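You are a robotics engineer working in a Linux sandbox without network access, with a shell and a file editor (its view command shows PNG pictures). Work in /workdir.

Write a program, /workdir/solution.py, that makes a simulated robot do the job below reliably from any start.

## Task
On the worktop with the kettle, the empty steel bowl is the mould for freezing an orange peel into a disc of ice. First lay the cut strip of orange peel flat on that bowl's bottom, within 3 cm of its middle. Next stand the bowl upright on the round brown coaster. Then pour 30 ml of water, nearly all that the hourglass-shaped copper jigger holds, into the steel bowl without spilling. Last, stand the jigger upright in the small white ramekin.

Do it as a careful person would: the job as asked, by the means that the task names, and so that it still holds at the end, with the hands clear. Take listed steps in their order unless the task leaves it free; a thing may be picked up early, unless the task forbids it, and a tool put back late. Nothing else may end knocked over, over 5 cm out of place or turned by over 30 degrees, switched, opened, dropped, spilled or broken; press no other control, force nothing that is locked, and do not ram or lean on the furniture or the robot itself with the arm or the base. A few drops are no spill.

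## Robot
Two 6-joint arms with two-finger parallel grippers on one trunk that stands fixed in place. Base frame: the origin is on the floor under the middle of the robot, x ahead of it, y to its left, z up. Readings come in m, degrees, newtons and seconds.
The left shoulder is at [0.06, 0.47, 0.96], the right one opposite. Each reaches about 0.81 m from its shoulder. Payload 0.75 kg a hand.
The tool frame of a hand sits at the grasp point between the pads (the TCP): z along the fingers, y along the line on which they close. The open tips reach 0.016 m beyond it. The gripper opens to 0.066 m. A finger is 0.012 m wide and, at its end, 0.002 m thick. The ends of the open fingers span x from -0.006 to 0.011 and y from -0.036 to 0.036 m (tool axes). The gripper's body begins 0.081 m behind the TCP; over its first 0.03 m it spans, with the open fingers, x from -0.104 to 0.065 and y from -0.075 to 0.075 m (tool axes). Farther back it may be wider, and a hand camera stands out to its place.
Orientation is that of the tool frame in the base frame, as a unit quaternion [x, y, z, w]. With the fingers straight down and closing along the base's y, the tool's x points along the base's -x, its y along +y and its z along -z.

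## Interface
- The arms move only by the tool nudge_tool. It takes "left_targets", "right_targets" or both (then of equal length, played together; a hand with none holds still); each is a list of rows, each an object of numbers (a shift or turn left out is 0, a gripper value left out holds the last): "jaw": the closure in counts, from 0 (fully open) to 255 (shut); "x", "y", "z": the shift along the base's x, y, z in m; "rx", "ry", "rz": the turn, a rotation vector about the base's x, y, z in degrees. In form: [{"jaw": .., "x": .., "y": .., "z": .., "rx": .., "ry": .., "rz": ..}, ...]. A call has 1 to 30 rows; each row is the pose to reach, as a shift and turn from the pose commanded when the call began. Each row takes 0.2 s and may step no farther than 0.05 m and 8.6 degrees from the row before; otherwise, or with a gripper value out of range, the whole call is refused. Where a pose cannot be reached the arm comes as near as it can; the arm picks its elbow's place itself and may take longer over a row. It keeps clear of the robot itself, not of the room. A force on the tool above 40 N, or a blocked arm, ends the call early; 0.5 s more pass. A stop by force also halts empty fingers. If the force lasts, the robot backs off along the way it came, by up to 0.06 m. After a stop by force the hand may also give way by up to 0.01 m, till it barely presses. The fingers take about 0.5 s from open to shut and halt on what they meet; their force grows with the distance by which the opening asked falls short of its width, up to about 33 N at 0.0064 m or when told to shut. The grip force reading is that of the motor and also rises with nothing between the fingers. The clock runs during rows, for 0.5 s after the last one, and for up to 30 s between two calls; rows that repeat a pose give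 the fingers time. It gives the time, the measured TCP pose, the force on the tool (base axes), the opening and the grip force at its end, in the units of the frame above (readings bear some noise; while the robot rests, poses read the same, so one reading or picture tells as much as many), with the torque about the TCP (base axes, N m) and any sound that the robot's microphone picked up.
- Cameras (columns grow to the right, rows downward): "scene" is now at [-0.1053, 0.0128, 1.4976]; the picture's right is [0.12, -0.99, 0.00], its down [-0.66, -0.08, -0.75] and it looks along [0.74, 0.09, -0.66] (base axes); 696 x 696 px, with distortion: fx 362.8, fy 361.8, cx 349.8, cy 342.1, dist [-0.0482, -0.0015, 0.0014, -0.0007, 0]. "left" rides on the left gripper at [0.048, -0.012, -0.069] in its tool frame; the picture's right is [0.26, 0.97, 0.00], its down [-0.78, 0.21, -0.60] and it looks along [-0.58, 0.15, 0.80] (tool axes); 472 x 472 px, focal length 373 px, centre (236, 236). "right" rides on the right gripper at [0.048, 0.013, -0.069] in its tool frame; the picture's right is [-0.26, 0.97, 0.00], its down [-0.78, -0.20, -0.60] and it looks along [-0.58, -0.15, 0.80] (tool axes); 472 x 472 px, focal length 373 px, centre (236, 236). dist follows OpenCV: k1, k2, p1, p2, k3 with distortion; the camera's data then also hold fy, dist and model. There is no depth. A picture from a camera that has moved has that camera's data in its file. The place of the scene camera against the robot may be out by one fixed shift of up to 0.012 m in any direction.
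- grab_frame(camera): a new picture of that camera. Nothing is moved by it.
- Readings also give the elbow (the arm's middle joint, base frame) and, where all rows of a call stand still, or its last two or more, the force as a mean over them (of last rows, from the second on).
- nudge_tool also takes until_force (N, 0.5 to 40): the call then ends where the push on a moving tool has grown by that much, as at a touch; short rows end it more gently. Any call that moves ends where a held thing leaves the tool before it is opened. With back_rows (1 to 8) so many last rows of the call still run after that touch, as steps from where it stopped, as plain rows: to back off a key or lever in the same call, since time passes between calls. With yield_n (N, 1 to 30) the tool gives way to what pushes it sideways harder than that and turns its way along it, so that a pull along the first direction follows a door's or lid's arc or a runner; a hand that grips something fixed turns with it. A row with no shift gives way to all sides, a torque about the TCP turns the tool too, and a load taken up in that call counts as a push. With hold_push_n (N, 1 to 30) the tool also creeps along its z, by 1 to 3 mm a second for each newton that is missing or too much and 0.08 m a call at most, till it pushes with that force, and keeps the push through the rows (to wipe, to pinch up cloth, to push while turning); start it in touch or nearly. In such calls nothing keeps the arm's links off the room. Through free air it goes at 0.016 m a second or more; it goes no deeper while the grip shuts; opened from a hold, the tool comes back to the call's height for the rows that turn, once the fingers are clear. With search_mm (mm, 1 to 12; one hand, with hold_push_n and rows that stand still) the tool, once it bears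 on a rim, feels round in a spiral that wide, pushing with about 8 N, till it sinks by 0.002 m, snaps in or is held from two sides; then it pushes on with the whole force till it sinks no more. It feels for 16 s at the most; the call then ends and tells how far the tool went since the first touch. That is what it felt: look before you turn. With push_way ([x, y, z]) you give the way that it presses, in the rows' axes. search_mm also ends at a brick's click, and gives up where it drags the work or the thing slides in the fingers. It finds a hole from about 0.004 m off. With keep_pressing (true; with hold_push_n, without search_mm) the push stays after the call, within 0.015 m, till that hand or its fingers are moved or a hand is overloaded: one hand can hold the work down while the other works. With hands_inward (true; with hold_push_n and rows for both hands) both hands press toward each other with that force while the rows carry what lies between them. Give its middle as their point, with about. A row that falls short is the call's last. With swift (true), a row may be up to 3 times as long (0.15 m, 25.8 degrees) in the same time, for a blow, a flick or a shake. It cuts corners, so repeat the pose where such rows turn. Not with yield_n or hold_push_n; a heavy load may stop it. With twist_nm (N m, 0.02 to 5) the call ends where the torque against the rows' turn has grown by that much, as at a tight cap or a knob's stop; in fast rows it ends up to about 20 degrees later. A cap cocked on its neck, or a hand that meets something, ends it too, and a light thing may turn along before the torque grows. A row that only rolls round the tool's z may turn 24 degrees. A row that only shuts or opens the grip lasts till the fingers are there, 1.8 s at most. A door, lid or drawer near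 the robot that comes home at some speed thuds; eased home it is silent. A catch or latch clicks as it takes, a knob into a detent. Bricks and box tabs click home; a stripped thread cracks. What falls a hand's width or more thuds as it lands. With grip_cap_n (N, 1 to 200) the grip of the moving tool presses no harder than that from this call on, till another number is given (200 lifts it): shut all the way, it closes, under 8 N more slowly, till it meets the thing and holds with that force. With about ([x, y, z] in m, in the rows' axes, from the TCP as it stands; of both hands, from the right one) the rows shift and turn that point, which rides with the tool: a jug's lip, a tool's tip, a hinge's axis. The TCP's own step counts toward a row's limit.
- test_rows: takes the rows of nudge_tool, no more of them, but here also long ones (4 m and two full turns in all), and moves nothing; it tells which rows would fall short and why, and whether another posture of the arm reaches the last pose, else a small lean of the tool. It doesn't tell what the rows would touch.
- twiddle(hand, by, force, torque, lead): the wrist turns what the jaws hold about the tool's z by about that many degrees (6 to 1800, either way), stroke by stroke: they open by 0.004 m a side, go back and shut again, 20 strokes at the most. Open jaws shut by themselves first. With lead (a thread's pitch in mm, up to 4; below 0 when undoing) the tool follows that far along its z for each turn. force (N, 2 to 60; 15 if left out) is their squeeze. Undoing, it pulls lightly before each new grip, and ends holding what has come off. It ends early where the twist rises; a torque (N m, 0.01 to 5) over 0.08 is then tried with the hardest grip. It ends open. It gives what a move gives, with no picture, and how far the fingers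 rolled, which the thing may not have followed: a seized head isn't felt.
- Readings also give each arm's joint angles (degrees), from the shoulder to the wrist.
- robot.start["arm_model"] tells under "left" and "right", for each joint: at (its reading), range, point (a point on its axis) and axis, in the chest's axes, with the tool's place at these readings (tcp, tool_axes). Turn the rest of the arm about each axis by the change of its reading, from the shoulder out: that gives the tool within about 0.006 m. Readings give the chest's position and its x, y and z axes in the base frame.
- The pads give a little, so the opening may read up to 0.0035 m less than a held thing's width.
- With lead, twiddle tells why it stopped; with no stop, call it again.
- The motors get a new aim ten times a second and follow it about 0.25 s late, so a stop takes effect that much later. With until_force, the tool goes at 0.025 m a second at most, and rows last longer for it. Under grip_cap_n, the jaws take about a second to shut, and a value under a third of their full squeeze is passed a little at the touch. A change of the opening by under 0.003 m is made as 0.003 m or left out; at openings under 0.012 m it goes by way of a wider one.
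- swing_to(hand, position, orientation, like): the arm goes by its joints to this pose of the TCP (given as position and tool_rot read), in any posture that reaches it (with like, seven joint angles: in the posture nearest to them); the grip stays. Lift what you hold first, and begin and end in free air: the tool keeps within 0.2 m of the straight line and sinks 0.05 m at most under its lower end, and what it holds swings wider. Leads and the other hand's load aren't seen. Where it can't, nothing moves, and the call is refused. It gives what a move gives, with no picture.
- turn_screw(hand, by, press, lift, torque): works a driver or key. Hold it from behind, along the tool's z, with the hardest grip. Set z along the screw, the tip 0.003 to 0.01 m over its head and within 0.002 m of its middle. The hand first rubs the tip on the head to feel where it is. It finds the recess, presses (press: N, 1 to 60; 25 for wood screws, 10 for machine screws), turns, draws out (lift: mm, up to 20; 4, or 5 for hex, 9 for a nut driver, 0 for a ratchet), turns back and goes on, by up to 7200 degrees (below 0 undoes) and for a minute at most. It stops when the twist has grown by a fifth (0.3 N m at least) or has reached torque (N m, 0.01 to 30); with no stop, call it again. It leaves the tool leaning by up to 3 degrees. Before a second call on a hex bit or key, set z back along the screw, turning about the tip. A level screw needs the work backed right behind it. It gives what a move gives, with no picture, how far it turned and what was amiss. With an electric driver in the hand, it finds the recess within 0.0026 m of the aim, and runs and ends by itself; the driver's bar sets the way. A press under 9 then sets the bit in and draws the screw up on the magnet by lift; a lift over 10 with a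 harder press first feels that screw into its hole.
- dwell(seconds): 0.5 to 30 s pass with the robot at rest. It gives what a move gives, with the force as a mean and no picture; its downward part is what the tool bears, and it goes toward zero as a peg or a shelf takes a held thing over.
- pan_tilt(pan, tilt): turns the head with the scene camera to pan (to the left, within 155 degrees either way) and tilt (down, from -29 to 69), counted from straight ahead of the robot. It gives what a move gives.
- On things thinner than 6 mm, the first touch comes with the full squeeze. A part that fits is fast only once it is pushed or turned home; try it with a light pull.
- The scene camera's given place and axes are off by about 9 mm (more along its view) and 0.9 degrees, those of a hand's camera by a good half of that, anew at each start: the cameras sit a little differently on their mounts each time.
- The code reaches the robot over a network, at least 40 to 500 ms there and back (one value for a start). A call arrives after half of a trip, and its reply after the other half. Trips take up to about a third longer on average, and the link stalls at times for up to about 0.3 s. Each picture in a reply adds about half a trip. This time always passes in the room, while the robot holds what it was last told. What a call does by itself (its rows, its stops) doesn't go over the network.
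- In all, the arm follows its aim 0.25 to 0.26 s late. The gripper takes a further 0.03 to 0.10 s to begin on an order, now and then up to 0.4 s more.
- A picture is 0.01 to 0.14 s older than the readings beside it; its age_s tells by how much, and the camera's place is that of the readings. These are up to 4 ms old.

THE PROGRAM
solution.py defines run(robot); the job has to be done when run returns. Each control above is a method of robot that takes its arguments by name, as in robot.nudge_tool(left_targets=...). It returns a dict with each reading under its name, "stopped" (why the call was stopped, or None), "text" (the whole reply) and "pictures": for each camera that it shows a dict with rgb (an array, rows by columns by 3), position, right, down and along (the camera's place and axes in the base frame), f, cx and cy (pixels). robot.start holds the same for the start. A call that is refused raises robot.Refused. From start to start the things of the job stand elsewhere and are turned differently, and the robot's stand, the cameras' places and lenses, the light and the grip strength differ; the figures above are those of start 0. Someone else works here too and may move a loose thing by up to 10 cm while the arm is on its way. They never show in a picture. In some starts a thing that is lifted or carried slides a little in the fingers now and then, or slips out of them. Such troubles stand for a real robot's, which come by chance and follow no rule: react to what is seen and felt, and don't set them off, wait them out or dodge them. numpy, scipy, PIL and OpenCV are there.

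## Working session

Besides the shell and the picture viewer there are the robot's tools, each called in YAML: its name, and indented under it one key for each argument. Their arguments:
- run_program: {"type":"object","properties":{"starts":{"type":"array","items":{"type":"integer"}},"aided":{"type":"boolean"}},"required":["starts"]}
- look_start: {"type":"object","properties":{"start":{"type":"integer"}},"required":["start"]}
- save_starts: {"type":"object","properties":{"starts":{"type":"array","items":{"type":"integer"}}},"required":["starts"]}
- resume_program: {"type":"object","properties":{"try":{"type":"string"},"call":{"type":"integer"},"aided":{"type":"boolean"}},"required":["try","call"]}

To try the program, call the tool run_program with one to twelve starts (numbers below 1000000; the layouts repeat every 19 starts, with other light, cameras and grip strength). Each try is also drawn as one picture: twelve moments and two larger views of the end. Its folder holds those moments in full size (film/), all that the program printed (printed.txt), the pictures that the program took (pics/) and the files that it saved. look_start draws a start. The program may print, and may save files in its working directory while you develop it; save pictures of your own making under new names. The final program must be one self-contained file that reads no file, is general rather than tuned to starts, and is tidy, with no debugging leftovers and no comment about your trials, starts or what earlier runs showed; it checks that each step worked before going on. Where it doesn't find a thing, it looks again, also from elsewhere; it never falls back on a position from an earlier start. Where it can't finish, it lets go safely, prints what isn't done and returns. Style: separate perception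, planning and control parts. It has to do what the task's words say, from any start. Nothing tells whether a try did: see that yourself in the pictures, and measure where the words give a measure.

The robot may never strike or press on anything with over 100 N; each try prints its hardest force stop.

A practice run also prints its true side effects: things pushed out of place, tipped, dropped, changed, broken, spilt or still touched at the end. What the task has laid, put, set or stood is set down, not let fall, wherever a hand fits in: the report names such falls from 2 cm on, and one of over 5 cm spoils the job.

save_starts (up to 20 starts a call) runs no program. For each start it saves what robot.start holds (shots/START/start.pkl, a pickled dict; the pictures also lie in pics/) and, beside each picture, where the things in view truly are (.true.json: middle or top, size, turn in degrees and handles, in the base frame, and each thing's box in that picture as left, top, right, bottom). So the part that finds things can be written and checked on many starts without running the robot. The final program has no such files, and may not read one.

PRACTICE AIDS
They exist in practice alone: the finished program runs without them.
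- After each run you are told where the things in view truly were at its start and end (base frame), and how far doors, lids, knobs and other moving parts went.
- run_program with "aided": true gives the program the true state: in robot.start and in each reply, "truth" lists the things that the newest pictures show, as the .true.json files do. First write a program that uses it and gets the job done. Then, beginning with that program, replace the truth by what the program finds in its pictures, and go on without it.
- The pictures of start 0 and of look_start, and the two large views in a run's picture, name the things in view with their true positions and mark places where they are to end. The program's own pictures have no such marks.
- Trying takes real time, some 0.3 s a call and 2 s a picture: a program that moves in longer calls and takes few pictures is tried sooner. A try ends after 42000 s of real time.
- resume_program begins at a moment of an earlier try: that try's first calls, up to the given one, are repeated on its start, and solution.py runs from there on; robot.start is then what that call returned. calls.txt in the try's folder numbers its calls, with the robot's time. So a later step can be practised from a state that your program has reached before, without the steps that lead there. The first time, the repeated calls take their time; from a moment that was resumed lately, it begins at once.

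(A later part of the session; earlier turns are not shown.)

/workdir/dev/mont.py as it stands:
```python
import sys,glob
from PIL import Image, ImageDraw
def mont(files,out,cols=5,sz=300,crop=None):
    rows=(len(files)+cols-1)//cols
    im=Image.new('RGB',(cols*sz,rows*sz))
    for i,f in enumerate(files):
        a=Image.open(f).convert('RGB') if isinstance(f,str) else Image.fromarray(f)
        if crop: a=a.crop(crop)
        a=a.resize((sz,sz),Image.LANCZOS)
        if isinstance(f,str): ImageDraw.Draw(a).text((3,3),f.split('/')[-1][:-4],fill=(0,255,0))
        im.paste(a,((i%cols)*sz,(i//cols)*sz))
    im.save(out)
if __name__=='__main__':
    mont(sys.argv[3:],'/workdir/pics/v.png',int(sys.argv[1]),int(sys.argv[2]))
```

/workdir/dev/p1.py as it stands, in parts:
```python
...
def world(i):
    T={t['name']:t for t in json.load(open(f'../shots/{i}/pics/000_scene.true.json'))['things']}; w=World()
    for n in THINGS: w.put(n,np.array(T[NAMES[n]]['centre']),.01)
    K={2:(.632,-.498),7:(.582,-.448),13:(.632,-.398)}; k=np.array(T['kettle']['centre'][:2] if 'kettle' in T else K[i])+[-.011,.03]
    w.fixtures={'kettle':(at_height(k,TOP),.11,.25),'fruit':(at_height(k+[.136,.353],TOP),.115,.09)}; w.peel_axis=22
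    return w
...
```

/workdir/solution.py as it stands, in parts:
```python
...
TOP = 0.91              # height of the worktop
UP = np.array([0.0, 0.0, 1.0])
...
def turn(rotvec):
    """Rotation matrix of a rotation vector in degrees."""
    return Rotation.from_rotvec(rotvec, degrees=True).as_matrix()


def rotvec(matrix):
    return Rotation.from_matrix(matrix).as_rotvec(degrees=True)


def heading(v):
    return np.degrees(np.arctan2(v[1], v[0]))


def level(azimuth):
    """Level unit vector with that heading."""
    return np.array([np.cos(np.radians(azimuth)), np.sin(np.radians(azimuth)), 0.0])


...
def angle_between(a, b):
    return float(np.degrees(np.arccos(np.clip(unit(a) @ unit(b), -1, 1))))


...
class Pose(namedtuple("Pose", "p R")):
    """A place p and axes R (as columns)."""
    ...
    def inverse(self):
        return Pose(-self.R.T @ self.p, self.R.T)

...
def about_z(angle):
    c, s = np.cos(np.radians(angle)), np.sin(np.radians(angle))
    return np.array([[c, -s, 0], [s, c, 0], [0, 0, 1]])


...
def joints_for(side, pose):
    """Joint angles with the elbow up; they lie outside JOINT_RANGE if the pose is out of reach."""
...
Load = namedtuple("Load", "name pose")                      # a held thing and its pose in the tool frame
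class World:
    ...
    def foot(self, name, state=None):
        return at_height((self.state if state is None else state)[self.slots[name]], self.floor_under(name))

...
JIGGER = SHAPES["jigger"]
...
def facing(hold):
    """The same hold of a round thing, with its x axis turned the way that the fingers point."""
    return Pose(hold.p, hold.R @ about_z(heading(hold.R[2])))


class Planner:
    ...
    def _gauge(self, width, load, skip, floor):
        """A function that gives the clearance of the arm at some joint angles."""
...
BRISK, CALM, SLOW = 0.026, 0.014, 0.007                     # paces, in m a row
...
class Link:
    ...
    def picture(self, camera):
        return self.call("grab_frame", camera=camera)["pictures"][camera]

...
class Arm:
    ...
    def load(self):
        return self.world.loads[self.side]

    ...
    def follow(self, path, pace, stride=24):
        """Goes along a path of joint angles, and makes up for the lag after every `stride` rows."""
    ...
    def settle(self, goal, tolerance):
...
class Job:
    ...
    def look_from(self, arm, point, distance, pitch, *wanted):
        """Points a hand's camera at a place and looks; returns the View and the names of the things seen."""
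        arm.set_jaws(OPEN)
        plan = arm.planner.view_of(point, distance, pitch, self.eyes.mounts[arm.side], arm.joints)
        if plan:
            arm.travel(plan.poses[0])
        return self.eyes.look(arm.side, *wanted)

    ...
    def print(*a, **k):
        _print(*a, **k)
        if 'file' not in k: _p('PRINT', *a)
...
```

```bash
cd /workdir && cat src/b_see.py; sed -n 1,400p runs/012_start12/dev.txt | cut -c1-220 | tail -75; cat runs/012_start12/printed.txt; ls runs/012_start12/pics runs/012_start12/film
```

```text
# ======================================================================================================
# Perception: pictures and the shapes in them
# ======================================================================================================

class Lens:
    """Maps between camera axes (right, down, along) and pixels."""

    def __init__(self, data):
        self.focal = np.array([data["f"], data.get("fy", data["f"])])
        self.centre = np.array([data["cx"], data["cy"]]) - 0.5
        self.dist = np.asarray(data.get("dist", np.zeros(5)), float)

    def pixels(self, points):
        depth = np.maximum(points[..., 2], 1e-3)
        x, y = np.clip(points[..., 0] / depth, -2, 2), np.clip(points[..., 1] / depth, -2, 2)
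        if self.dist.any():
            k1, k2, p1, p2, k3 = self.dist
            r2 = np.minimum(x * x + y * y, 2.5)
            gain = 1 + r2 * (k1 + r2 * (k2 + r2 * k3))
            x, y = (x * gain + 2 * p1 * x * y + p2 * (r2 + 2 * x * x),
                    y * gain + p1 * (r2 + 2 * y * y) + 2 * p2 * x * y)
        return np.stack([x, y], -1) * self.focal + self.centre

    def rays(self, pixels):
        flat = (np.asarray(pixels, float).reshape(-1, 1, 2) - self.centre) / self.focal
        flat = cv2.undistortPoints(flat, np.eye(3), self.dist)[:, 0]
        return unit(np.column_stack([flat, np.ones(len(flat))]))


def band(x, low, high, soft):
    """1 between low and high, falling to 0 over `soft` outside."""
    return np.clip(np.minimum(x - low, high - x) / soft + 1, 0, 1)


class Picture:
    """One camera picture as white-balanced log channels, with the camera's best known pose."""

    def __init__(self, data):
        self.lens = Lens(data)
        self.camera = Pose(np.asarray(data["position"], float), Rotation.from_matrix(
            np.column_stack([data["right"], data["down"], data["along"]])).as_matrix())
        self.rgb = np.asarray(data["rgb"])
        log = np.log(cv2.GaussianBlur(self.rgb.astype(np.float32), (0, 0), 0.7) + 10)
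        channels = np.dstack([log.mean(2), log[..., 0] - log[..., 1], log[..., 1] - log[..., 2]])
        pale = np.hypot(channels[..., 1], channels[..., 2]) < 0.4
        pale &= channels[..., 0] >= np.percentile(channels[..., 0][pale], 75)
        self.channels = channels - np.median(channels[pale], axis=0)
        self.hidden = np.zeros(self.rgb.shape[:2], np.uint8)
        self.materials = self._materials()
        self._edge_maps = {}

    def _materials(self):
        light, red, yellow = cv2.split(cv2.GaussianBlur(self.channels, (0, 0), 0.8))
        chroma, hue = np.hypot(red, yellow), np.degrees(np.arctan2(yellow, red))
        return {
            "peel": band(chroma, 0.36, 3, 0.12) * band(hue, 69, 95, 4) * band(light, -1.5, 1, 0.2),
            "cork": band(chroma, 0.26, 0.65, 0.12) * band(hue, 47, 64, 8) * band(light, -1.2, 0, 0.3),
            "copper": band(chroma, 0.18, 0.7, 0.1) * band(hue, 15, 42, 8),
            "fruit": band(chroma, 0.75, 3, 0.15) * band(hue, 35, 66, 4) * band(light, -1.3, 1, 0.2),
            "steel": band(chroma, 0, 0.25, 0.15) * band(light, -4, -0.4, 0.25),
            "china": band(chroma, 0, 0.09, 0.06) * band(light, -0.6, 0.15, 0.2),
            "black": band(chroma, 0, 0.25, 0.15) * band(light, -4, -1.1, 0.3),
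        }

    def project(self, points):
        return self.lens.pixels(self.camera.to_inner(points))

    def on_level(self, pixels, z):
        """Where the rays through these pixels meet the level plane at height z."""
        rays = self.lens.rays(pixels) @ self.camera.R.T
        return self.camera.p + rays * ((z - self.camera.p[2]) / np.minimum(rays[:, 2:], -1e-3))

    def pixels_per_metre(self, point):
        return self.lens.focal[0] / max(self.camera.to_inner(point)[2], 0.03)

    def hide(self, pixels, margin):
        """Marks the convex hull of these pixels as covered by something else."""
        hull = cv2.convexHull(np.round(pixels).astype(np.int32))
        cv2.fillConvexPoly(self.hidden, hull, 1)
        cv2.polylines(self.hidden, [hull], True, 1, int(2 * margin + 1))

    def look_up(self, image, pixels):
        """Values of an image of any size at these pixels of the picture."""
        zoom = image.shape[1] / self.rgb.shape[1]
        at = ((pixels + 0.5) * zoom).astype(int)
        return image[np.clip(at[..., 1], 0, image.shape[0] - 1), np.clip(at[..., 0], 0, image.shape[1] - 1)]

    def shows(self, pixels):
        inside = ((pixels > 2) & (pixels < np.array(self.rgb.shape[1::-1]) - 3)).all(-1)
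        return inside & (self.look_up(self.hidden, pixels) == 0)

    def edge_map(self, zoom, weights, faint):
        """Edge directions as doubled-angle vectors, of length near 1 where the contrast is over `faint`."""
        key = (round(zoom, 1), weights, faint)
        if key not in self._edge_maps:
            small = cv2.resize(self.channels * np.float32(weights), None, fx=key[0], fy=key[0],
                               interpolation=cv2.INTER_AREA)
            gx, gy = (cv2.Sobel(small, cv2.CV_32F, dx, 1 - dx) / 4 for dx in (1, 0))
            xx, yy, xy = (gx * gx).sum(2), (gy * gy).sum(2), (gx * gy).sum(2)
            doubled = np.dstack([xx - yy, 2 * xy]) / (xx + yy + faint ** 2)[..., None]
            self._edge_maps[key] = cv2.GaussianBlur(doubled, (0, 0), 0.9)
        return self._edge_maps[key]

    def edges_near(self, pixels, normals, reach, weights, faint):
        """Offset along each normal to the clearest edge within `reach` pixels, and whether there is one."""
        steps = np.arange(-reach - 1.0, reach + 1.01, 0.5)
        sideways = np.linspace(-1, 1, 5) * (1.5 + reach / 6)
        tangents = normals[:, ::-1] * [-1, 1]
        at = (pixels[:, None, None] + steps[:, None, None] * normals[:, None, None]
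              + sideways[:, None] * tangents[:, None, None])
        strength = 0
        for channel, weight in enumerate(weights):
            if weight:
                profile = map_coordinates(self.channels[..., channel], [at[..., 1], at[..., 0]],
                                          order=1, mode="nearest").mean(2)
                strength = strength + (weight * (profile[:, 4:] - profile[:, :-4])) ** 2
        strength, steps = np.sqrt(strength), steps[2:-2]
        peak = (strength[:, 1:-1] >= strength[:, :-2]) & (strength[:, 1:-1] > strength[:, 2:])
        merit = peak * np.sqrt(strength[:, 1:-1]) * np.exp(-0.5 * (steps[1:-1] / reach) ** 2)
        best, rows = merit.argmax(1) + 1, np.arange(len(pixels))
        before, here, after = (strength[rows, best + k] for k in (-1, 0, 1))
        offsets = steps[best] + 0.25 * (after - before) / np.maximum(2 * here - before - after, 1e-6)
        return offsets, (merit.max(1) > 0) & (here > faint) & (np.abs(offsets) <= reach)


class Shape:
    """A thing that is round about its own z axis, with its origin in the middle of its foot.

    profile: (height, radius) from foot to top.  rings: (height, radius) of circles that show as edges.
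    sides: height ranges whose outline shows as an edge.  probes: (height, radius) of circles on which
    `material` is seen.  weights: of the picture's channels for its edges.  grain: step of a search.
    """

    def __init__(self, profile, rings, sides, probes, material, weights, faint, grain):
        self.heights, self.radii = np.array(profile).T
        self.rings, self.sides, self.probes = rings, sides, probes
        self.material, self.weights, self.faint, self.grain = material, weights, faint, grain
        self.height, self.radius = self.heights[-1], self.radii.max()

    def radius_at(self, height):
        return np.interp(height, self.heights, self.radii)

    @staticmethod
    def circle(height, radius, count):
        angles = np.linspace(0, 2 * np.pi, count, endpoint=False)
        return np.column_stack([radius * np.cos(angles), radius * np.sin(angles), np.full(count, height)])

    def surface(self, count=12):
        return np.vstack([self.circle(h, r, count) for h, r in zip(self.heights, self.radii)])

    def _unhidden(self, points, eye):
        way = unit(eye - points)[:, None] * np.linspace(0.004, 0.13, 33)[:, None] + points[:, None]
        within = np.hypot(way[..., 0], way[..., 1]) < self.radius_at(way[..., 2]) - 0.0008
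        return ~(within & (way[..., 2] > 0) & (way[..., 2] < self.height)).any(1)

    def outline(self, eye, spacing):
        """Points and tangents of the edges that are seen from `eye`, all in the thing's own frame."""
        points, tangents = [], []
        for height, radius in self.rings:
            ring = self.circle(height, radius, int(2 * np.pi * radius / spacing))
            points.append(ring)
            tangents.append(np.cross(UP, ring) / radius)
        for (low, high), side in itertools.product(self.sides, (-1, 1)):
            h = np.arange(low, high, spacing * 0.6)
            r = self.radius_at(h)
            slope = (self.radius_at(h + 1e-4) - r) / 1e-4
            cosine = (r - slope * (h - eye[2])) / np.hypot(*eye[:2])
            angle = np.arctan2(eye[1], eye[0]) + side * np.arccos(np.clip(cosine, -1, 1))
            x, y, real = np.cos(angle), np.sin(angle), np.abs(cosine) < 0.95
            points.append(np.column_stack([r * x, r * y, h])[real])
            tangents.append(unit(np.column_stack([slope * x, slope * y, np.ones(len(h))]))[real])
        points, tangents = np.vstack(points), np.vstack(tangents)
        seen = self._unhidden(points, eye)
        return points[seen], tangents[seen]

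    def probe_points(self):
        return np.vstack([self.circle(h, r, 12) for h, r in self.probes])


SHAPES = {
    "bowl": Shape([(0, 0.045), (0.008, 0.062), (0.022, 0.074), (0.04, 0.079), (0.055, 0.081)],
                  rings=[(0.055, 0.081)], sides=[], probes=[(0.055, 0.072), (0.055, 0.045)],
                  material="steel", weights=(1, 0, 0), faint=0.09, grain=0.005),
    "coaster": Shape([(0, 0.05), (0.006, 0.05)], rings=[(0.004, 0.05)], sides=[],
                     probes=[(0.006, 0.042), (0.006, 0.022)],
                     material="cork", weights=(0.4, 2, 2), faint=0.15, grain=0.004),
    "ramekin": Shape([(0, 0.041), (0.04, 0.0443), (0.046, 0.0448)],
                     rings=[(0.046, 0.041), (0.045, 0.0448), (0.001, 0.041)], sides=[(0.006, 0.04)],
                     probes=[(0.046, 0.03), (0.02, 0.035)],
                     material="china", weights=(1, 0, 0), faint=0.03, grain=0.003),
    "jigger": Shape([(0, 0.0195), (0.0467, 0.0107), (0.0507, 0.0107), (0.121, 0.0225)],
                    rings=[(0.121, 0.0225), (0, 0.0195)], sides=[(0.003, 0.044), (0.054, 0.119)],
                    probes=[(0.012, 0.013), (0.03, 0.01), (0.065, 0.01), (0.085, 0.012)],
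                    material="copper", weights=(0.6, 2, 2), faint=0.12, grain=0.003),
    "kettle": Shape([(0, 0.0895), (0.02, 0.0895), (0.021, 0.078), (0.06, 0.076), (0.215, 0.06)],
                    rings=[(0.001, 0.0895), (0.215, 0.06)], sides=[(0.07, 0.19)], probes=[(0.012, 0.086), (0.218, 0.03)],
                    material="black", weights=(1, 0, 0), faint=0.15, grain=0.008),
}
FLOORS = {"bowl": 0.003, "coaster": 0.006, "ramekin": 0.008}     # height at which they bear other things

Sighting = namedtuple("Sighting", "pose middle covariance quality share")


def projected_edges(picture, points, tangents):
    pixels = picture.project(points)
    along = unit(picture.project(points + 0.0005 * tangents) - pixels)
    return pixels, along[..., ::-1] * [1, -1]


def material_share(picture, shape, points):
    pixels = picture.project(points)
    shown = picture.shows(pixels)
    share = (picture.look_up(picture.materials[shape.material], pixels) * shown).sum(-1)
    return np.minimum(1, 1.6 * share / np.maximum(shown.sum(-1), 3))


def likely_feet(picture, shape, foot, reach, lifts, count):
    """The places within `reach` of `foot` at which the standing shape matches best, as (merit, foot)."""
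    points, tangents = shape.outline(picture.camera.p - foot, 0.2 * shape.radius)
    axis = np.arange(-reach, reach + 1e-6, shape.grain)
    feet = foot + np.stack(np.meshgrid(axis, axis, lifts, indexing="ij"), -1)
    colour = material_share(picture, shape, feet[..., None, :] + shape.probe_points()[::2])
    hopeful = colour > 0.4
    if not hopeful.any():
        return []
    pixels, normals = projected_edges(picture, feet[hopeful][:, None] + points, tangents)
    zoom = np.clip(1.6 / (shape.grain * picture.pixels_per_metre(foot)), 0.1, 1)
    edges = picture.look_up(picture.edge_map(zoom, shape.weights, shape.faint), pixels)
    x, y = normals[..., 0], normals[..., 1]
    shown = picture.shows(pixels)
    agreement = ((edges[..., 0] * (x * x - y * y) + edges[..., 1] * 2 * x * y) * shown).sum(1)
    merit = np.zeros(colour.shape)
    merit[hopeful] = colour[hopeful] * agreement / (shown.sum(1) + 0.2 * len(points))
    peaks = (merit == maximum_filter(merit, (5, 5, 2 * len(lifts)))) & (merit > 0.08)
    return sorted(zip(merit[peaks], feet[peaks]), key=lambda pair: -pair[0])[:count]


def fit_shape(picture, shape, start, slack, reach):
    """Moves the shape from pose `start` onto the picture's edges that lie within `reach` (m) of its own.

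    slack: how far it may shift (3 values) and tilt (2 values, about its own x and y).  The Sighting tells
    the pose, the middle of the edges with its covariance, how well they match and what share is in view.
    """
    def moved(change):
        change = change * slack
        pivot = UP * shape.height / 2
        tilt = start.R @ turn([change[3], change[4], 0])
        return Pose(start.to_outer(pivot) + change[:3] - tilt @ pivot, tilt)

    slack, change = np.asarray(slack, float), np.zeros(5)
    scale = picture.pixels_per_metre(start.to_outer(UP * shape.height / 2))
    fine = max(2.0, 0.0012 * scale)
    for window in np.geomspace(max(reach * scale, 1.5 * fine), fine, 5):
        pose = moved(change)
        points, tangents = shape.outline(pose.to_inner(picture.camera.p), max(0.06 * shape.radius, 2.5 / scale))
        pixels, normals = projected_edges(picture, pose.to_outer(points), tangents @ pose.R.T)
        shown = picture.shows(pixels)
        offsets, found = picture.edges_near(pixels, normals, window, shape.weights, shape.faint)
        used = shown & found
        if used.sum() < 12:
            return None
        targets = (pixels + normals * offsets[:, None])[used]
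        noise = max(0.3 * window, 0.6)

        def misses(trial):
            return ((picture.project(moved(trial).to_outer(points[used])) - targets) * normals[used]).sum(1)

        for _ in range(3):
            miss = misses(change)
            slopes = np.column_stack([(misses(change + 1e-3 * e) - miss) / 1e-3 for e in np.eye(5)])
            trust = min(1, 16 / len(points)) / noise ** 2 / (1 + (miss / noise) ** 2)
            stiffness = (slopes.T * trust) @ slopes + np.eye(5)
            change = change - np.linalg.solve(stiffness, (slopes.T * trust) @ miss + change)
    pose = moved(change)
    matched = np.exp(-0.5 * (misses(change) / (0.5 * fine)) ** 2).sum() / shown.sum()
    quality = matched * material_share(picture, shape, pose.to_outer(shape.probe_points()))
    covariance = (np.linalg.inv(stiffness) * np.outer(slack, slack))[:3, :3]
    return Sighting(pose, points[used, 2].mean(), covariance, float(quality), shown.mean())


def find_shape(picture, shape, feet, reach, lifts=(0.0,)):
    """The best Sighting of the standing shape within `reach` of any of `feet`, or None."""
    guesses = [guess for foot in feet for guess in likely_feet(picture, shape, foot, reach, lifts, 3)]
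    best, best_merit = None, 0
    for merit, foot in sorted(guesses, key=lambda pair: -pair[0])[:3]:
        seen = fit_shape(picture, shape, standing(foot), [0.03, 0.03, 0.02, 1.5, 1.5], 1.3 * shape.grain)
        if seen and merit * seen.quality > best_merit:
            best, best_merit = seen, merit * seen.quality
    return best and (best, best_merit)


def straight_edges(picture):
    """Long straight edges as normals of their planes through the camera, mid rays and lengths in pixels."""
    grey = cv2.cvtColor(picture.rgb, cv2.COLOR_RGB2GRAY)
    grey = np.clip(grey * (200 / max(np.percentile(grey, 85), 40)), 0, 255).astype(np.uint8)
    found = cv2.createLineSegmentDetector().detect(grey)[0]
    ends = np.zeros((0, 2, 2)) if found is None else found.reshape(-1, 2, 2).astype(float)
    lengths = np.linalg.norm(ends[:, 0] - ends[:, 1], axis=1)
    keep = (lengths > 25) & picture.shows(ends.mean(1))
    keep &= picture.shows(0.85 * ends + 0.15 * ends[:, ::-1]).all(1)
    if not keep.any():
        return np.zeros((0, 3)), np.zeros((0, 3)), np.zeros(0)
    first, last = picture.lens.rays(ends[keep, 0]), picture.lens.rays(ends[keep, 1])
    return unit(np.cross(first, last)), unit(first + last), lengths[keep]


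def locate_fingers(picture, width):
    """Shift by which the fingers lie off their place, for a picture posed in the tool frame, or None."""
    points, tangents = [], []
    for side in (-1, 1):
        corner = finger_corners(width, side)
        for a, b, end, count in ((1, 5, 0.35, 10), (0, 2, 0.88, 6), (2, 6, 0.75, 14)):
            part = np.linspace(0.12 * end, end, count)[:, None]
            points.append(corner[a] + (corner[b] - corner[a]) * part)
            tangents.append(np.tile(unit(corner[b] - corner[a]), (count, 1)))
    points, tangents = np.vstack(points), np.vstack(tangents)
    across = np.arange(-0.016, 0.0161, 0.001)
    grid = np.stack(np.meshgrid(across, across, np.arange(-0.027, 0.0271, 0.003)), -1).reshape(-1, 3)
    grid = grid @ picture.camera.R.T
    pixels, normals = projected_edges(picture, points + grid[:, None], tangents)
    edges = picture.look_up(picture.edge_map(0.3, (1, 0, 0), 0.3), pixels)
    x, y = normals[..., 0], normals[..., 1]
    shift = grid[(edges[..., 0] * (x * x - y * y) + edges[..., 1] * 2 * x * y).sum(1).argmax()]
    for window in (9, 5, 3):
        pixels, normals = projected_edges(picture, points + shift, tangents)
        offsets, found = picture.edges_near(pixels, normals, window, (1, 0, 0), 0.3)
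        targets = pixels + normals * offsets[:, None]
        fit = least_squares(lambda s: ((picture.project(points + s) - targets) * normals).sum(1) * found,
                            shift, loss="cauchy", f_scale=window / 4, x_scale=1e-3)
        shift = fit.x
    return shift if np.mean(found & (np.abs(fit.fun) < 1.2)) > 0.55 else None


Patch = namedtuple("Patch", "middle outline whole")


def find_patches(picture, material, z):
    """The patches of a material as convex outlines on the level z, with their areas, largest first."""
    mask = ((picture.materials[material] > 0.5) & (picture.hidden == 0)).astype(np.uint8)
    mask = cv2.morphologyEx(mask, cv2.MORPH_CLOSE, np.ones((3, 3), np.uint8))
    patches = []
    for contour in cv2.findContours(mask, cv2.RETR_EXTERNAL, cv2.CHAIN_APPROX_NONE)[0]:
        if len(contour) < 20:
            continue
        outline = picture.on_level(cv2.convexHull(contour)[:, 0], z)
        moments = cv2.moments(np.float32(1000 * outline[:, :2]))
        if moments["m00"] > 0:
            middle = np.array([moments["m10"], moments["m01"]]) / moments["m00"] / 1000
            fringe = contour + 3 * np.array([[1, 0], [-1, 0], [0, 1], [0, -1]])
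            whole = picture.shows(fringe).all(1).mean() > 0.93
            patches.append((moments["m00"] / 1e6, Patch(at_height(middle, z), outline, whole)))
    return sorted(patches, key=lambda pair: -pair[0])


def find_peel(picture, near, reach):
    """The Patch of the peel within `reach` of the point `near`, or None."""
    for area, patch in find_patches(picture, "peel", near[2]):
        length = 2 * np.linalg.norm(patch.outline - patch.middle, axis=1).max()
        around = picture.project(patch.middle + 1.3 * (patch.outline - patch.middle))
        on_fruit = picture.look_up(picture.materials["fruit"], around).mean() > 0.15
        if 0.0011 < area < 0.0036 and length < 0.095 and gap(patch.middle, near) < reach and not on_fruit:
            return patch
    return None


def long_axis(outline):
    """Heading across which an outline is narrowest, and its width there."""
    headings = np.arange(-90, 90, 2.0)
    widths = np.array([np.ptp(outline @ level(h + 90)) for h in headings])
    return headings[gaussian_filter1d(widths, 4, mode="wrap").argmin()], widths.min()


JIGGER_BOTTOM, JIGGER_WALL = 0.0507, 0.0007


def water_height(picture, pose):
    """Height of the water in the jigger at `pose` above its foot, or None if no clear line is seen."""
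    shape, eye = SHAPES["jigger"], pose.to_inner(picture.camera.p)
    away = np.array([level(heading(-eye) + a) for a in np.linspace(-65, 65, 40)])
    heights = np.arange(0.088, 0.1195, 0.00025)
    rings = (shape.radius_at(heights) - JIGGER_WALL)[:, None, None] * away + heights[:, None, None] * UP
    pixels = picture.project(pose.to_outer(rings))
    wall = np.dstack([map_coordinates(picture.channels[..., k], [pixels[..., 1], pixels[..., 0]], order=1)
                      for k in range(3)])
    step = np.linalg.norm(gaussian_filter1d(wall, 1.5, axis=0, order=1), axis=2)
    line = np.sqrt(step).mean(1)[heights < 0.116]
    return heights[line.argmax()] if line.max() > 1.3 * np.median(line) else None


[82 101s] look scene ('coaster',) j(3 -9) r(2 -9) | held tilt 0.5 true 2 err (11 2 -1) | j:0.61/0.96/1.00 c:- cW:- r:0.41/0.80/1.00
[87 106s]    glide left [0.399 0.141 0.975] err (1 -1 1) 0.3
[98 116s]    lower True err (-0 1 -1)
[98 116s] >> let_go
[98 116s]    put bowl [0.453 0.083 0.916] was None
[99 119s]    jaws (0.025,) 0.025 0.1
[101 122s]    glide left [0.395 0.146 1.013] err (0 -0 1) 0.3
[102 122s] look left ('bowl',)  | d(0 -0 0)(-0.1 -0.1 0.0) je(-0.2 0.1 -0.3 -1.7 -1.8 1.6) | b:0.38/0.95/0.13 bW:0.35/0.98/0.12 c:-
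[103 124s]    jaws (0.066,) 0.066 0.1
[106 131s]    travel left [0.385 0.123 1.074] err (1 1 1) q [-47.  24.  53.   0. 101.  -2.]
[107 131s] look left ('bowl', 'coaster') b(3 -7) r(2 -8) | d(0 -1 -0)(-0.4 0.2 0.2) je(-0.0 0.1 -0.3 -2.0 -1.9 1.5) | b:0.56/0.89/0.79 cW:- r:0.46/0.82/1.00
[109 136s]    travel left [0.28  0.498 1.16 ] err (-3 1 3) q [  8. -24.  94.  -1. 108.   8.]
[109 136s] >> find
[110 136s] look scene ('bowl',) b(4 -7) j(3 -9) r(2 -9) | j:0.61/0.97/1.00 b:0.64/0.93/1.00 r:0.42/0.81/1.00
[111 136s] look scene ('bowl', 'coaster') b(4 -6) j(3 -9) r(2 -9) | j:0.61/0.96/1.00 b:0.63/0.93/1.00 cW:- r:0.41/0.80/1.00
[111 136s] >> pour_water
[111 136s] >> stand_bowl
[111 136s] >> find
[112 136s] look scene ('bowl',) b(4 -6) j(3 -9) r(2 -9) | j:0.61/0.96/1.00 b:0.62/0.93/1.00 r:0.41/0.80/1.00
[112 136s] >> pick_jigger
[112 136s] >> find
[113 136s] look scene ('jigger',) b(4 -6) j(3 -9) r(2 -9) | j:0.61/0.96/1.00 b:0.62/0.93/1.00 r:0.40/0.79/1.00
[114 140s]    travel left [0.28  0.498 1.16 ] err (0 1 1) q [  8. -24.  94.  -0. 108.   7.]
[115 141s]    jaws (0.066,) 0.066 0.0
[117 145s]    travel right [ 0.281 -0.258  1.136] err (1 3 -4) q [ 47. -26. 106.  -4.  73.   9.]
[118 145s] look right ('jigger', 'ramekin') j(3 -7) r(3 -7) | d(-2 -6 -3)(-1.6 0.4 0.4) je(-0.1 -0.3 0.3 -2.3 0.9 -4.9) | j:0.59/0.95/1.00 r:0.38/0.79/1.00
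[119 147s]    jaws (0.066,) 0.066 0.0
[120 149s]    travel right [ 0.351 -0.188  1.074] err (1 -0 -1) q [44.  8. 78.  0. 92.  1.]
[121 149s] look right ('jigger',) b(4 -4) j(3 -7) r(3 -7) | d(1 -1 -0)(0.1 0.3 0.2) je(-0.4 -0.2 0.2 -2.0 0.9 -5.1) | j:0.22/0.47/1.00 r:0.42/0.78/1.00 b:0.34/0.73/0.38
[121 149s]    water height 0.10425000000000001
[122 151s]    jaws (0.066,) 0.066 0.1
[123 152s]    travel right [ 0.338 -0.197  1.08 ] err (1 1 1) q [45. -0. 87. -0. 84.  1.]
[124 152s] look right ('jigger',) b(4 -5) j(2 -7) r(2 -7) | d(-0 -1 -0)(-0.2 0.1 0.1) je(-0.4 -0.2 0.2 -2.0 1.0 -5.2) | j:0.39/0.69/1.00 r:0.36/0.68/1.00 b:0.37/0.80/0.41
[124 152s]    water height 0.10400000000000001
[124 152s] WATER 36.30609799990094
[124 152s] PRINT water 36.30609799990094
[125 154s]    jaws (0.052,) 0.052 0.0
[128 160s]    travel right [ 0.316 -0.196  1.012] err (3 -0 -0) q [ 64. -16. 131. -60.  39.  85.]
[129 160s] look scene ('jigger',) b(4 -5) j(2 -7) r(2 -7) | j:0.59/0.96/0.85 b:0.61/0.93/1.00 r:0.39/0.77/1.00
[130 160s] look right ('jigger',) j(2 -7) | d(-0 -0 -1)(0.1 0.2 -0.2) je(-0.4 -0.2 0.2 -1.8 0.8 -4.9) | j:0.45/0.88/0.80 c:-
[131 162s]    glide right [ 0.315 -0.196  1.012] err (0 -1 -1) 0.4
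[133 165s]    glide right [ 0.345 -0.186  0.988] err (-1 -1 -1) 0.5
[134 165s] look right ('jigger',) j(1 -7) | d(-0 -0 -0)(-0.2 -0.0 0.1) je(-0.4 -0.2 0.3 -2.0 0.8 -4.9) | j:0.52/0.89/0.84
[136 168s]    glide right [ 0.37  -0.177  0.966] err (1 0 -0) 0.2
[137 168s] look right ('jigger',) j(1 -7) | d(-0 0 -2)(0.0 0.2 -0.1) je(-0.4 0.0 0.3 -1.9 0.7 -4.8) | j:0.50/0.84/0.66
[138 169s]    glide right [ 0.37  -0.176  0.966] err (1 1 -1) 0.3
[139 172s]    jaws (0, 7) 0.0243 9.1
[140 174s]    jaws (0,) 0.0237 31.6
[142 176s]    glide right [ 0.37  -0.176  0.986] err (1 1 0) 0.4
[143 176s] look right ()  | d(-0 0 0)(0.1 0.0 -0.1) je(-0.4 -0.1 0.2 -1.9 0.8 -4.7) | held tilt 2.1 true 1 err (2 -7 2) | 
[148 186s]    travel right [0.407 0.105 1.069] err (1 0 1) q [60. 32. 57. -6. 36.  7.]
[149 186s] look scene ('bowl',) b(3 -5) | held tilt 0.1 true 2 err (7 -7 5) | b:0.41/0.92/0.55
[150 186s] look right ('bowl',)  | d(0 -1 -2)(-0.6 -0.2 0.1) je(-0.4 -0.1 0.2 -2.2 1.2 -5.0) | held tilt 1.4 true 2 err (7 -8 3) | bW:-
[154 191s] look right ('bowl',) b(3 -5) | d(-3 2 -1)(-0.1 0.4 0.3) je(-0.1 -0.0 0.1 -2.1 1.3 -4.6) | held tilt 25.0 true 25 err (5 -6 3) | bW:0.45/0.99/0.23
[155 191s] look scene ('bowl',)  | held tilt 25.0 true 25 err (5 -6 3) | b:- bW:- c:-
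[163 204s] look right ()  | d(-0 0 0)(0.2 0.7 -0.1) je(-0.1 -0.0 0.1 -1.8 1.3 -4.1) | held tilt 60.9 true 61 err (7 -7 5) | 
[166 208s] look right ()  | d(-0 0 0)(0.0 -0.3 0.2) je(-0.1 -0.0 0.0 -2.0 1.4 -4.4) | held tilt 68.5 true 70 err (8 -6 3) | 
[176 226s] >> stand_jigger
[179 232s]    travel right [ 0.508 -0.138  1.032] err (-1 -2 0) q [ 44.  12.  96. -47.  28.  60.]
[180 232s] look scene ('ramekin',) b(2 -5) r(1 -8) | held tilt 0.2 true 2 err (3 -7 4) | b:0.58/0.91/1.00 r:0.29/0.77/0.55
[181 232s] look right ('ramekin',)  | d(0 -0 0)(-0.5 -0.3 0.3) je(-0.1 -0.0 0.0 -2.4 1.3 -4.9) | held tilt 0.9 true 2 err (4 -7 5) | rW:0.12/0.30/0.52
[184 237s]    glide right [ 0.574 -0.116  1.031] err (1 -0 -1) 0.2
[185 237s] look right ('ramekin',)  | d(1 1 3)(0.3 -0.4 0.2) je(-0.1 -0.1 -0.1 -2.5 0.9 -4.6) | held tilt 0.2 true 3 err (5 -7 8) | rW:0.15/0.60/0.17
[186 237s] look scene ('ramekin',) b(2 -5) r(1 -8) | held tilt 0.2 true 3 err (5 -7 8) | b:0.59/0.92/1.00 r:0.29/0.66/0.56
[188 240s]    glide right [ 0.574 -0.116  1.016] err (-1 -0 -2) 0.4
[205 256s]    lower True err (-1 -1 6)
[205 256s] >> let_go
[205 256s]    put jigger [ 0.573 -0.116  0.924] was None
[206 258s]    jaws (0.046,) 0.046 0.0
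[208 260s]    glide right [ 0.573 -0.117  0.99 ] err (0 1 -1) 0.3
[211 264s]    glide right [ 0.516 -0.135  1.033] err (1 1 2) 0.4
[212 264s] look right ('jigger', 'ramekin') j(0 -9) | d(-0 -0 -2)(-0.3 0.2 0.0) je(-0.1 0.1 0.1 -2.3 1.2 -4.7) | j:0.33/0.86/0.71 r:0.08/0.36/0.34 rW:0.15/0.38/0.46
[215 271s]    travel right [ 0.28  -0.498  1.16 ] err (-2 1 -1) q [ -7. -24.  95.   0. 108.  -7.]
[216 271s] look scene ('jigger', 'ramekin') b(2 -5) j(2 -8) r(0 -8) | b:0.59/0.93/1.00 j:0.33/0.75/1.00 r:0.32/0.65/0.74
[216 271s] PRINT Done.
Trouble: the left arm was stopped: stopped in row 4 (left hand): the held thing left the tool; the commanded pose is now the measured one
water 36.30609799990094
Done.
calls 216 time 270.7 tilt 73.5080714675815
runs/012_start12/film:
00_0s.png
01_9s.png
02_41s.png
03_58s.png
04_79s.png
05_94s.png
06_129s.png
07_137s.png
08_179s.png
09_215s.png
10_264s.png
11_271s.png

runs/012_start12/pics:
000_left.json
000_left.png
000_right.json
000_right.png
000_scene.json
000_scene.png
002_scene.json
002_scene.png
003_left.json
003_left.png
007_right.json
007_right.png
009_scene.json
009_scene.png
010_scene.json
010_scene.png
015_left.json
015_left.png
020_scene.json
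020_scene.png
021_left.json
021_left.png
023_left.json
023_left.png
036_left.json
036_left.png
039_left.json
039_left.png
049_scene.json
049_scene.png
050_left.json
050_left.png
055_scene.json
055_scene.png
056_left.json
056_left.png
057_left.json
057_left.png
063_scene.json
063_scene.png
076_left.json
076_left.png
077_scene.json
077_scene.png
078_scene.json
078_scene.png
081_scene.json
081_scene.png
082_left.json
082_left.png
084_left.json
084_left.png
093_scene.json
093_scene.png
096_scene.json
096_scene.png
119_left.json
119_left.png
125_left.json
125_left.png
129_scene.json
129_scene.png
130_scene.json
130_scene.png
131_scene.json
131_scene.png
132_scene.json
132_scene.png
138_right.json
138_right.png
141_right.json
141_right.png
144_right.json
144_right.png
150_scene.json
150_scene.png
151_right.json
151_right.png
155_right.json
155_right.png
158_right.json
158_right.png
165_right.json
165_right.png
172_scene.json
172_scene.png
173_right.json
173_right.png
177_right.json
177_right.png
178_scene.json
178_scene.png
187_right.json
187_right.png
190_right.json
190_right.png
206_scene.json
206_scene.png
207_right.json
207_right.png
211_right.json
211_right.png
212_scene.json
212_scene.png
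239_right.json
239_right.png
244_scene.json
244_scene.png
```

```bash
cd /workdir && python3 dev/mont.py 3 520 runs/012_start12/pics/177_right.png runs/012_start12/pics/187_right.png runs/012_start12/pics/190_right.png runs/012_start12/film/09_215s.png runs/012_start12/pics/206_scene.png runs/012_start12/pics/244_scene.png
```

```text
(no output)
```

View /workdir/pics/v.png

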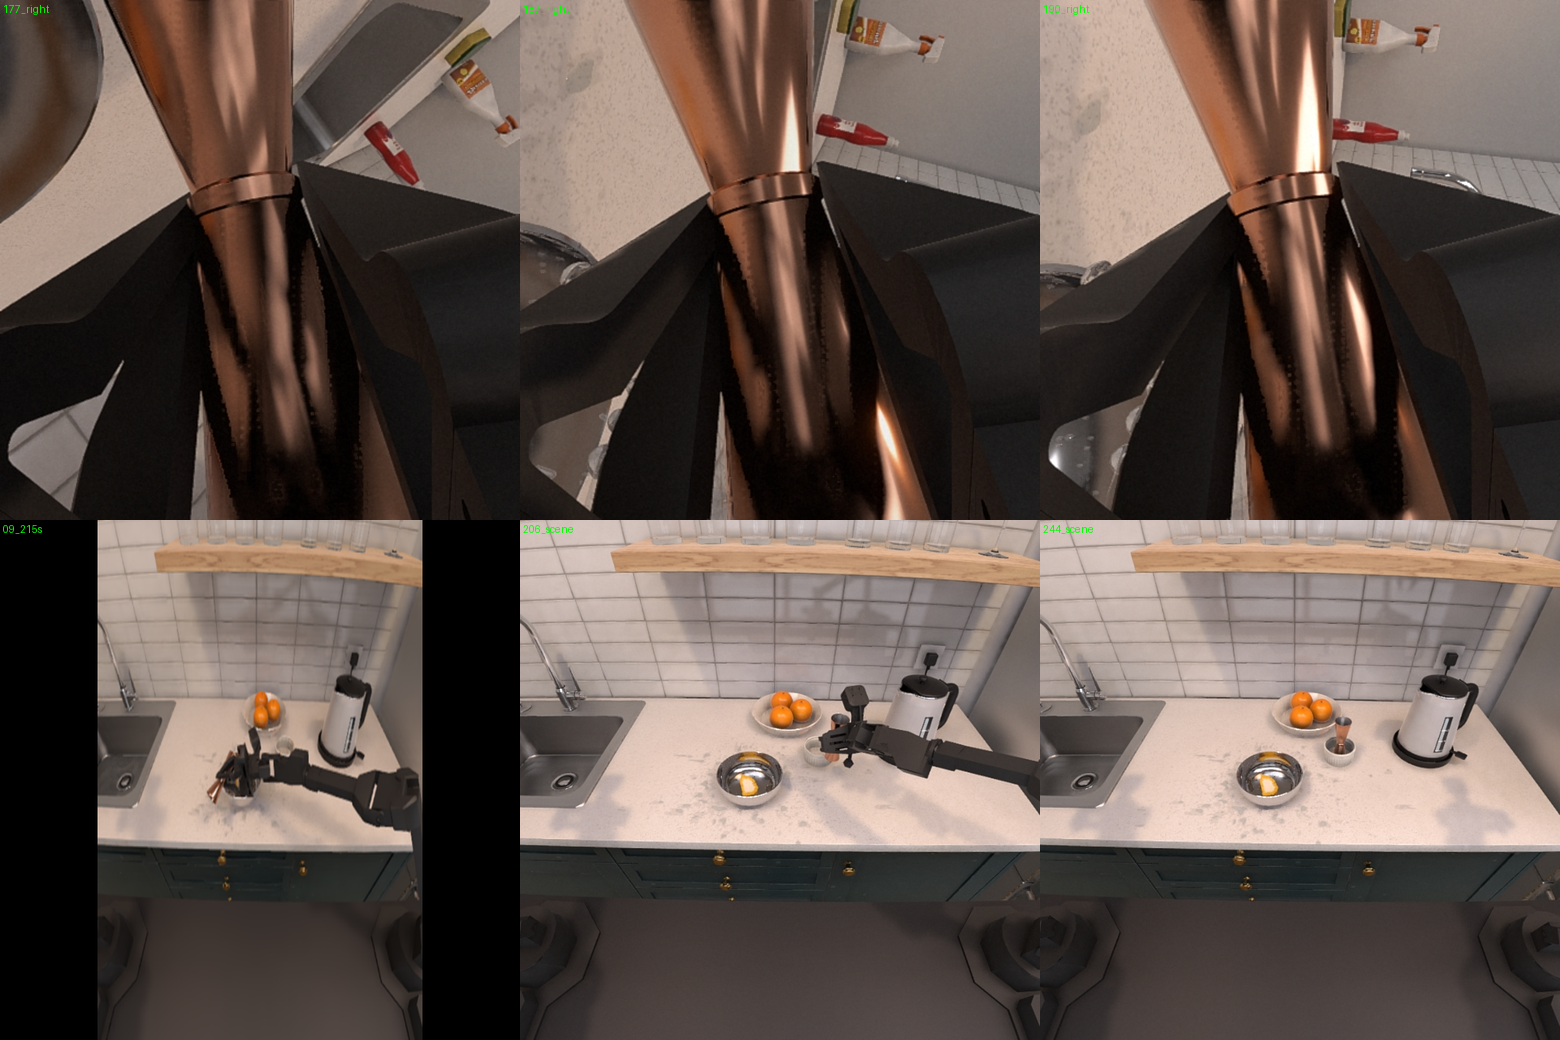

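```bash
cd /workdir && cat > dev/seed.py <<'E'
import pickle
def _un(v):
    if isinstance(v, tuple) and v and isinstance(v[0], str) and v[0] == 'Pose': return Pose(v[1], v[2])
    if isinstance(v, tuple) and v and isinstance(v[0], str) and v[0] == 'Load': return Load(v[1], _un(v[2]))
    if isinstance(v, dict): return {k: _un(x) for k, x in v.items()}
    return v
E
cat > dev/mkseed.py <<'E'
import sys, pickle, base64, zlib
run, call = sys.argv[1], int(sys.argv[2])
D = pickle.load(open(f'/workdir/runs/{run}/looks.pkl', 'rb'))
l = [l for l in D['looks'] if l['call'] >= call][0]
aims = {}
for m in D['moves']:
    if m[0] <= call: aims[m[1]] = (m[2], m[3])
S = dict(world=l['world'], mounts=l['mounts'], checks=l['checks'], aims=aims)
print(open('/workdir/dev/seed.py').read())
print("import base64, zlib\n_SEED = _un(pickle.loads(zlib.decompress(base64.b64decode(%r))))" % base64.b64encode(zlib.compress(pickle.dumps(S))))
print('''
def seeded(robot):
    job = Job(robot)
    job.world.__dict__.update(_SEED['world']); job.eyes.mounts = _SEED['mounts']; job.eyes.finger_checks = _SEED['checks']
    for side, (aim, lead) in _SEED['aims'].items(): job.arms[side].aim, job.arms[side].lead = aim, lead
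    return job
''')
E
cat > dev/x2.py <<'E'
def pour_course(job, arm, lips, azway=None):
    """lips: rows (tilt, back, height over brim)"""
    J = arm.pose @ facing(arm.load.pose)
    az = heading(J.R[:, 0]); way = np.sign(rotvec(about_z(-az) @ J.R)[0])
    brim = job.world.foot('bowl') + UP * 0.055
    def station(angle):
        R = about_z(az) @ turn([way * angle, 0, 0])
        L = np.array(lips)
        lip = brim + np.interp(angle, L[:, 0], L[:, 1]) * level(az + 90 * way) + UP * np.interp(angle, L[:, 0], L[:, 2])
        return Pose(lip - R @ [0, -way * JIGGER.radius, JIGGER.height], R) @ facing(arm.load.pose).inverse()
    return station

def run(robot):
    job = seeded(robot); arm, left = job.arms['right'], job.arms['left']
    b = job.world.foot('bowl')
    job.look_from(left, b + UP * 0.05, 0.2, 55)
    st = pour_course(job, arm, LIPS)
    clear = arm.planner._gauge(0.024, arm.load, (), TOP)
    print([(a, round(clear(joints_for('right', st(a))), 3)) for a in range(25, 80, 5)])
    def go(a, b, pace, stride):
        arm.follow(np.array([arm.joints] + [joints_for('right', st(x)) for x in np.linspace(a, b, 8)]), pace, stride)
    go(25, 30, SLOW, 5); arm.settle(st(30), 0.003)
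    for a, b, pace, stride in STEPS:
        go(a, b, pace, stride); job.link.picture('left'); print(b, job.link.readings['time'], angle_between((arm.pose @ arm.load.pose).R[:, 2], UP))
    robot.dwell(seconds=2); job.link.picture('left')
    go(75, 25, CALM, 24); job.link.picture('left'); job.link.picture('scene')
E
python3 dev/mkseed.py 012_start12 155 > dev/s155.py
cat > dev/par.py <<'E'
LIPS = [(20, .025, .125), (40, .025, .085), (60, .025, .055), (75, .025, .04)]
STEPS = [(a, a + 5, SLOW, 5) for a in range(30, 75, 5)]
E
cat src/[a-f]_*.py dev/s155.py dev/par.py dev/x2.py > solution.py
```

```text
(no output)
```

resume_program:
  try: "012_start12"
  call: 155
  aided: true

```text
start 12: the program crashed; ended at 221 s after 25 calls; force stops 0; side effects: jigger tipped; jigger is still touched; picture: runs/013_start12/film.png
truly, at the start (base frame, m): orange peel middle [0.38, 0.13, 0.914]; steel cube bowl middle [0.509, 0.331, 0.938], turned 123.0 degrees; coaster middle [0.45, 0.088, 0.913], turned 53.0 degrees; tall copper jigger middle [0.367, -0.17, 0.971], turned -31.0 degrees; ramekin middle [0.573, -0.107, 0.933], turned 0.0 degrees; kettle switch middle [0.549, -0.453, 0.948], turned to 0.0 degrees (shut 0.0, open 14.0); kettle lid middle [0.623, -0.371, 1.125], turned to -0.0 degrees (shut 0.0, open 82.0); kettle middle [0.632, -0.398, 1.024], turned -70.0 degrees; kettle base middle [0.621, -0.368, 0.921], turned -70.0 degrees
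truly, at the end (base frame, m): orange peel middle [0.438, 0.087, 0.924]; steel cube bowl middle [0.441, 0.081, 0.944], turned 96.0 degrees; tall copper jigger middle [0.374, 0.128, 1.014], turned 13.0 degrees; ramekin middle [0.573, -0.107, 0.933], turned 0.0 degrees; top sink run drawer middle [0.524, 0.155, 0.787], slid to 0.0 (shut 0.0, open 0.475); orange middle [0.711, 0.003, 0.953]; second sink run drawer middle [0.524, 0.155, 0.641], slid to 0.0 (shut 0.0, open 0.475); white fruit bowl middle [0.757, -0.015, 0.934], turned -90.0 degrees; orange middle [0.756, -0.061, 0.953]
truly, parts that move: kettle switch turns from 0 (shut) to 14 (open) degrees: 0 at the start, 0 to 0 on the way, 0 at the end; kettle lid turns from 0 (shut) to 82 (open) degrees: -0 at the start, -0 to -0 on the way, -0 at the end; top sink run drawer slides from 0 (shut) to 475 (open) mm: 0 at the start, 0 to 0 on the way, 0 at the end; second sink run drawer slides from 0 (shut) to 475 (open) mm: 0 at the start, 0 to 0 on the way, 0 at the end
[(25, np.float64(0.007)), (30, np.float64(0.007)), (35, np.float64(0.016)), (40, np.float64(0.016)), (45, np.float64(0.009)), (50, np.float64(0.005)), (55, np.float64(0.003)), (60, np.float64(-0.005)), (65, np.float64(-0.005)), (70, np.float64(-0.009)), (75, np.float64(-0.014))]
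35 212.0 35.49645096931655
40 215.1 41.48205582017554
45 218.3 44.623642764755274
Traceback (most recent call last):
  File "solution.py", line 1805, in run
    go(a, b, pace, stride); job.link.picture('left'); print(b, job.link.readings['time'], angle_between((arm.pose @ arm.load.pose).R[:, 2], UP))
    ~~^^^^^^^^^^^^^^^^^^^^
  File "solution.py", line 1802, in go
    arm.follow(np.array([arm.joints] + [joints_for('right', st(x)) for x in np.linspace(a, b, 8)]), pace, stride)
    ~~~~~~~~~~^^^^^^^^^^^^^^^^^^^^^^^^^^^^^^^^^^^^^^^^^^^^^^^^^^^^^^^^^^^^^^^^^^^^^^^^^^^^^^^^^^^^^^^^^^^^^^^^^^^
  File "solution.py", line 1296, in follow
    self._pass_through(chunk)
    ~~~~~~~~~~~~~~~~~~^^^^^^^
  File "solution.py", line 1284, in _pass_through
    self._aim_along(aims)
    ~~~~~~~~~~~~~~~^^^^^^
  File "solution.py", line 1273, in _aim_along
    self._nudge(rows)
    ~~~~~~~~~~~^^^^^^
  File "solution.py", line 1259, in _nudge
    raise Trouble("the %s arm was stopped: %s" % (self.side, reply["stopped"]))
<run_path>.Trouble: the right arm was stopped: stopped in row 3 (right hand): the arm was blocked (hand on the other arm); the commanded pose is now the measured one
```

```bash
cd /workdir && ls runs/013_start12/pics && python3 dev/mont.py 2 700 $(ls runs/013_start12/pics/*_left.png | tail -4)
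```

```text
184_scene.json
184_scene.png
189_left.json
189_left.png
202_left.json
202_left.png
206_left.json
206_left.png
209_left.json
209_left.png
```

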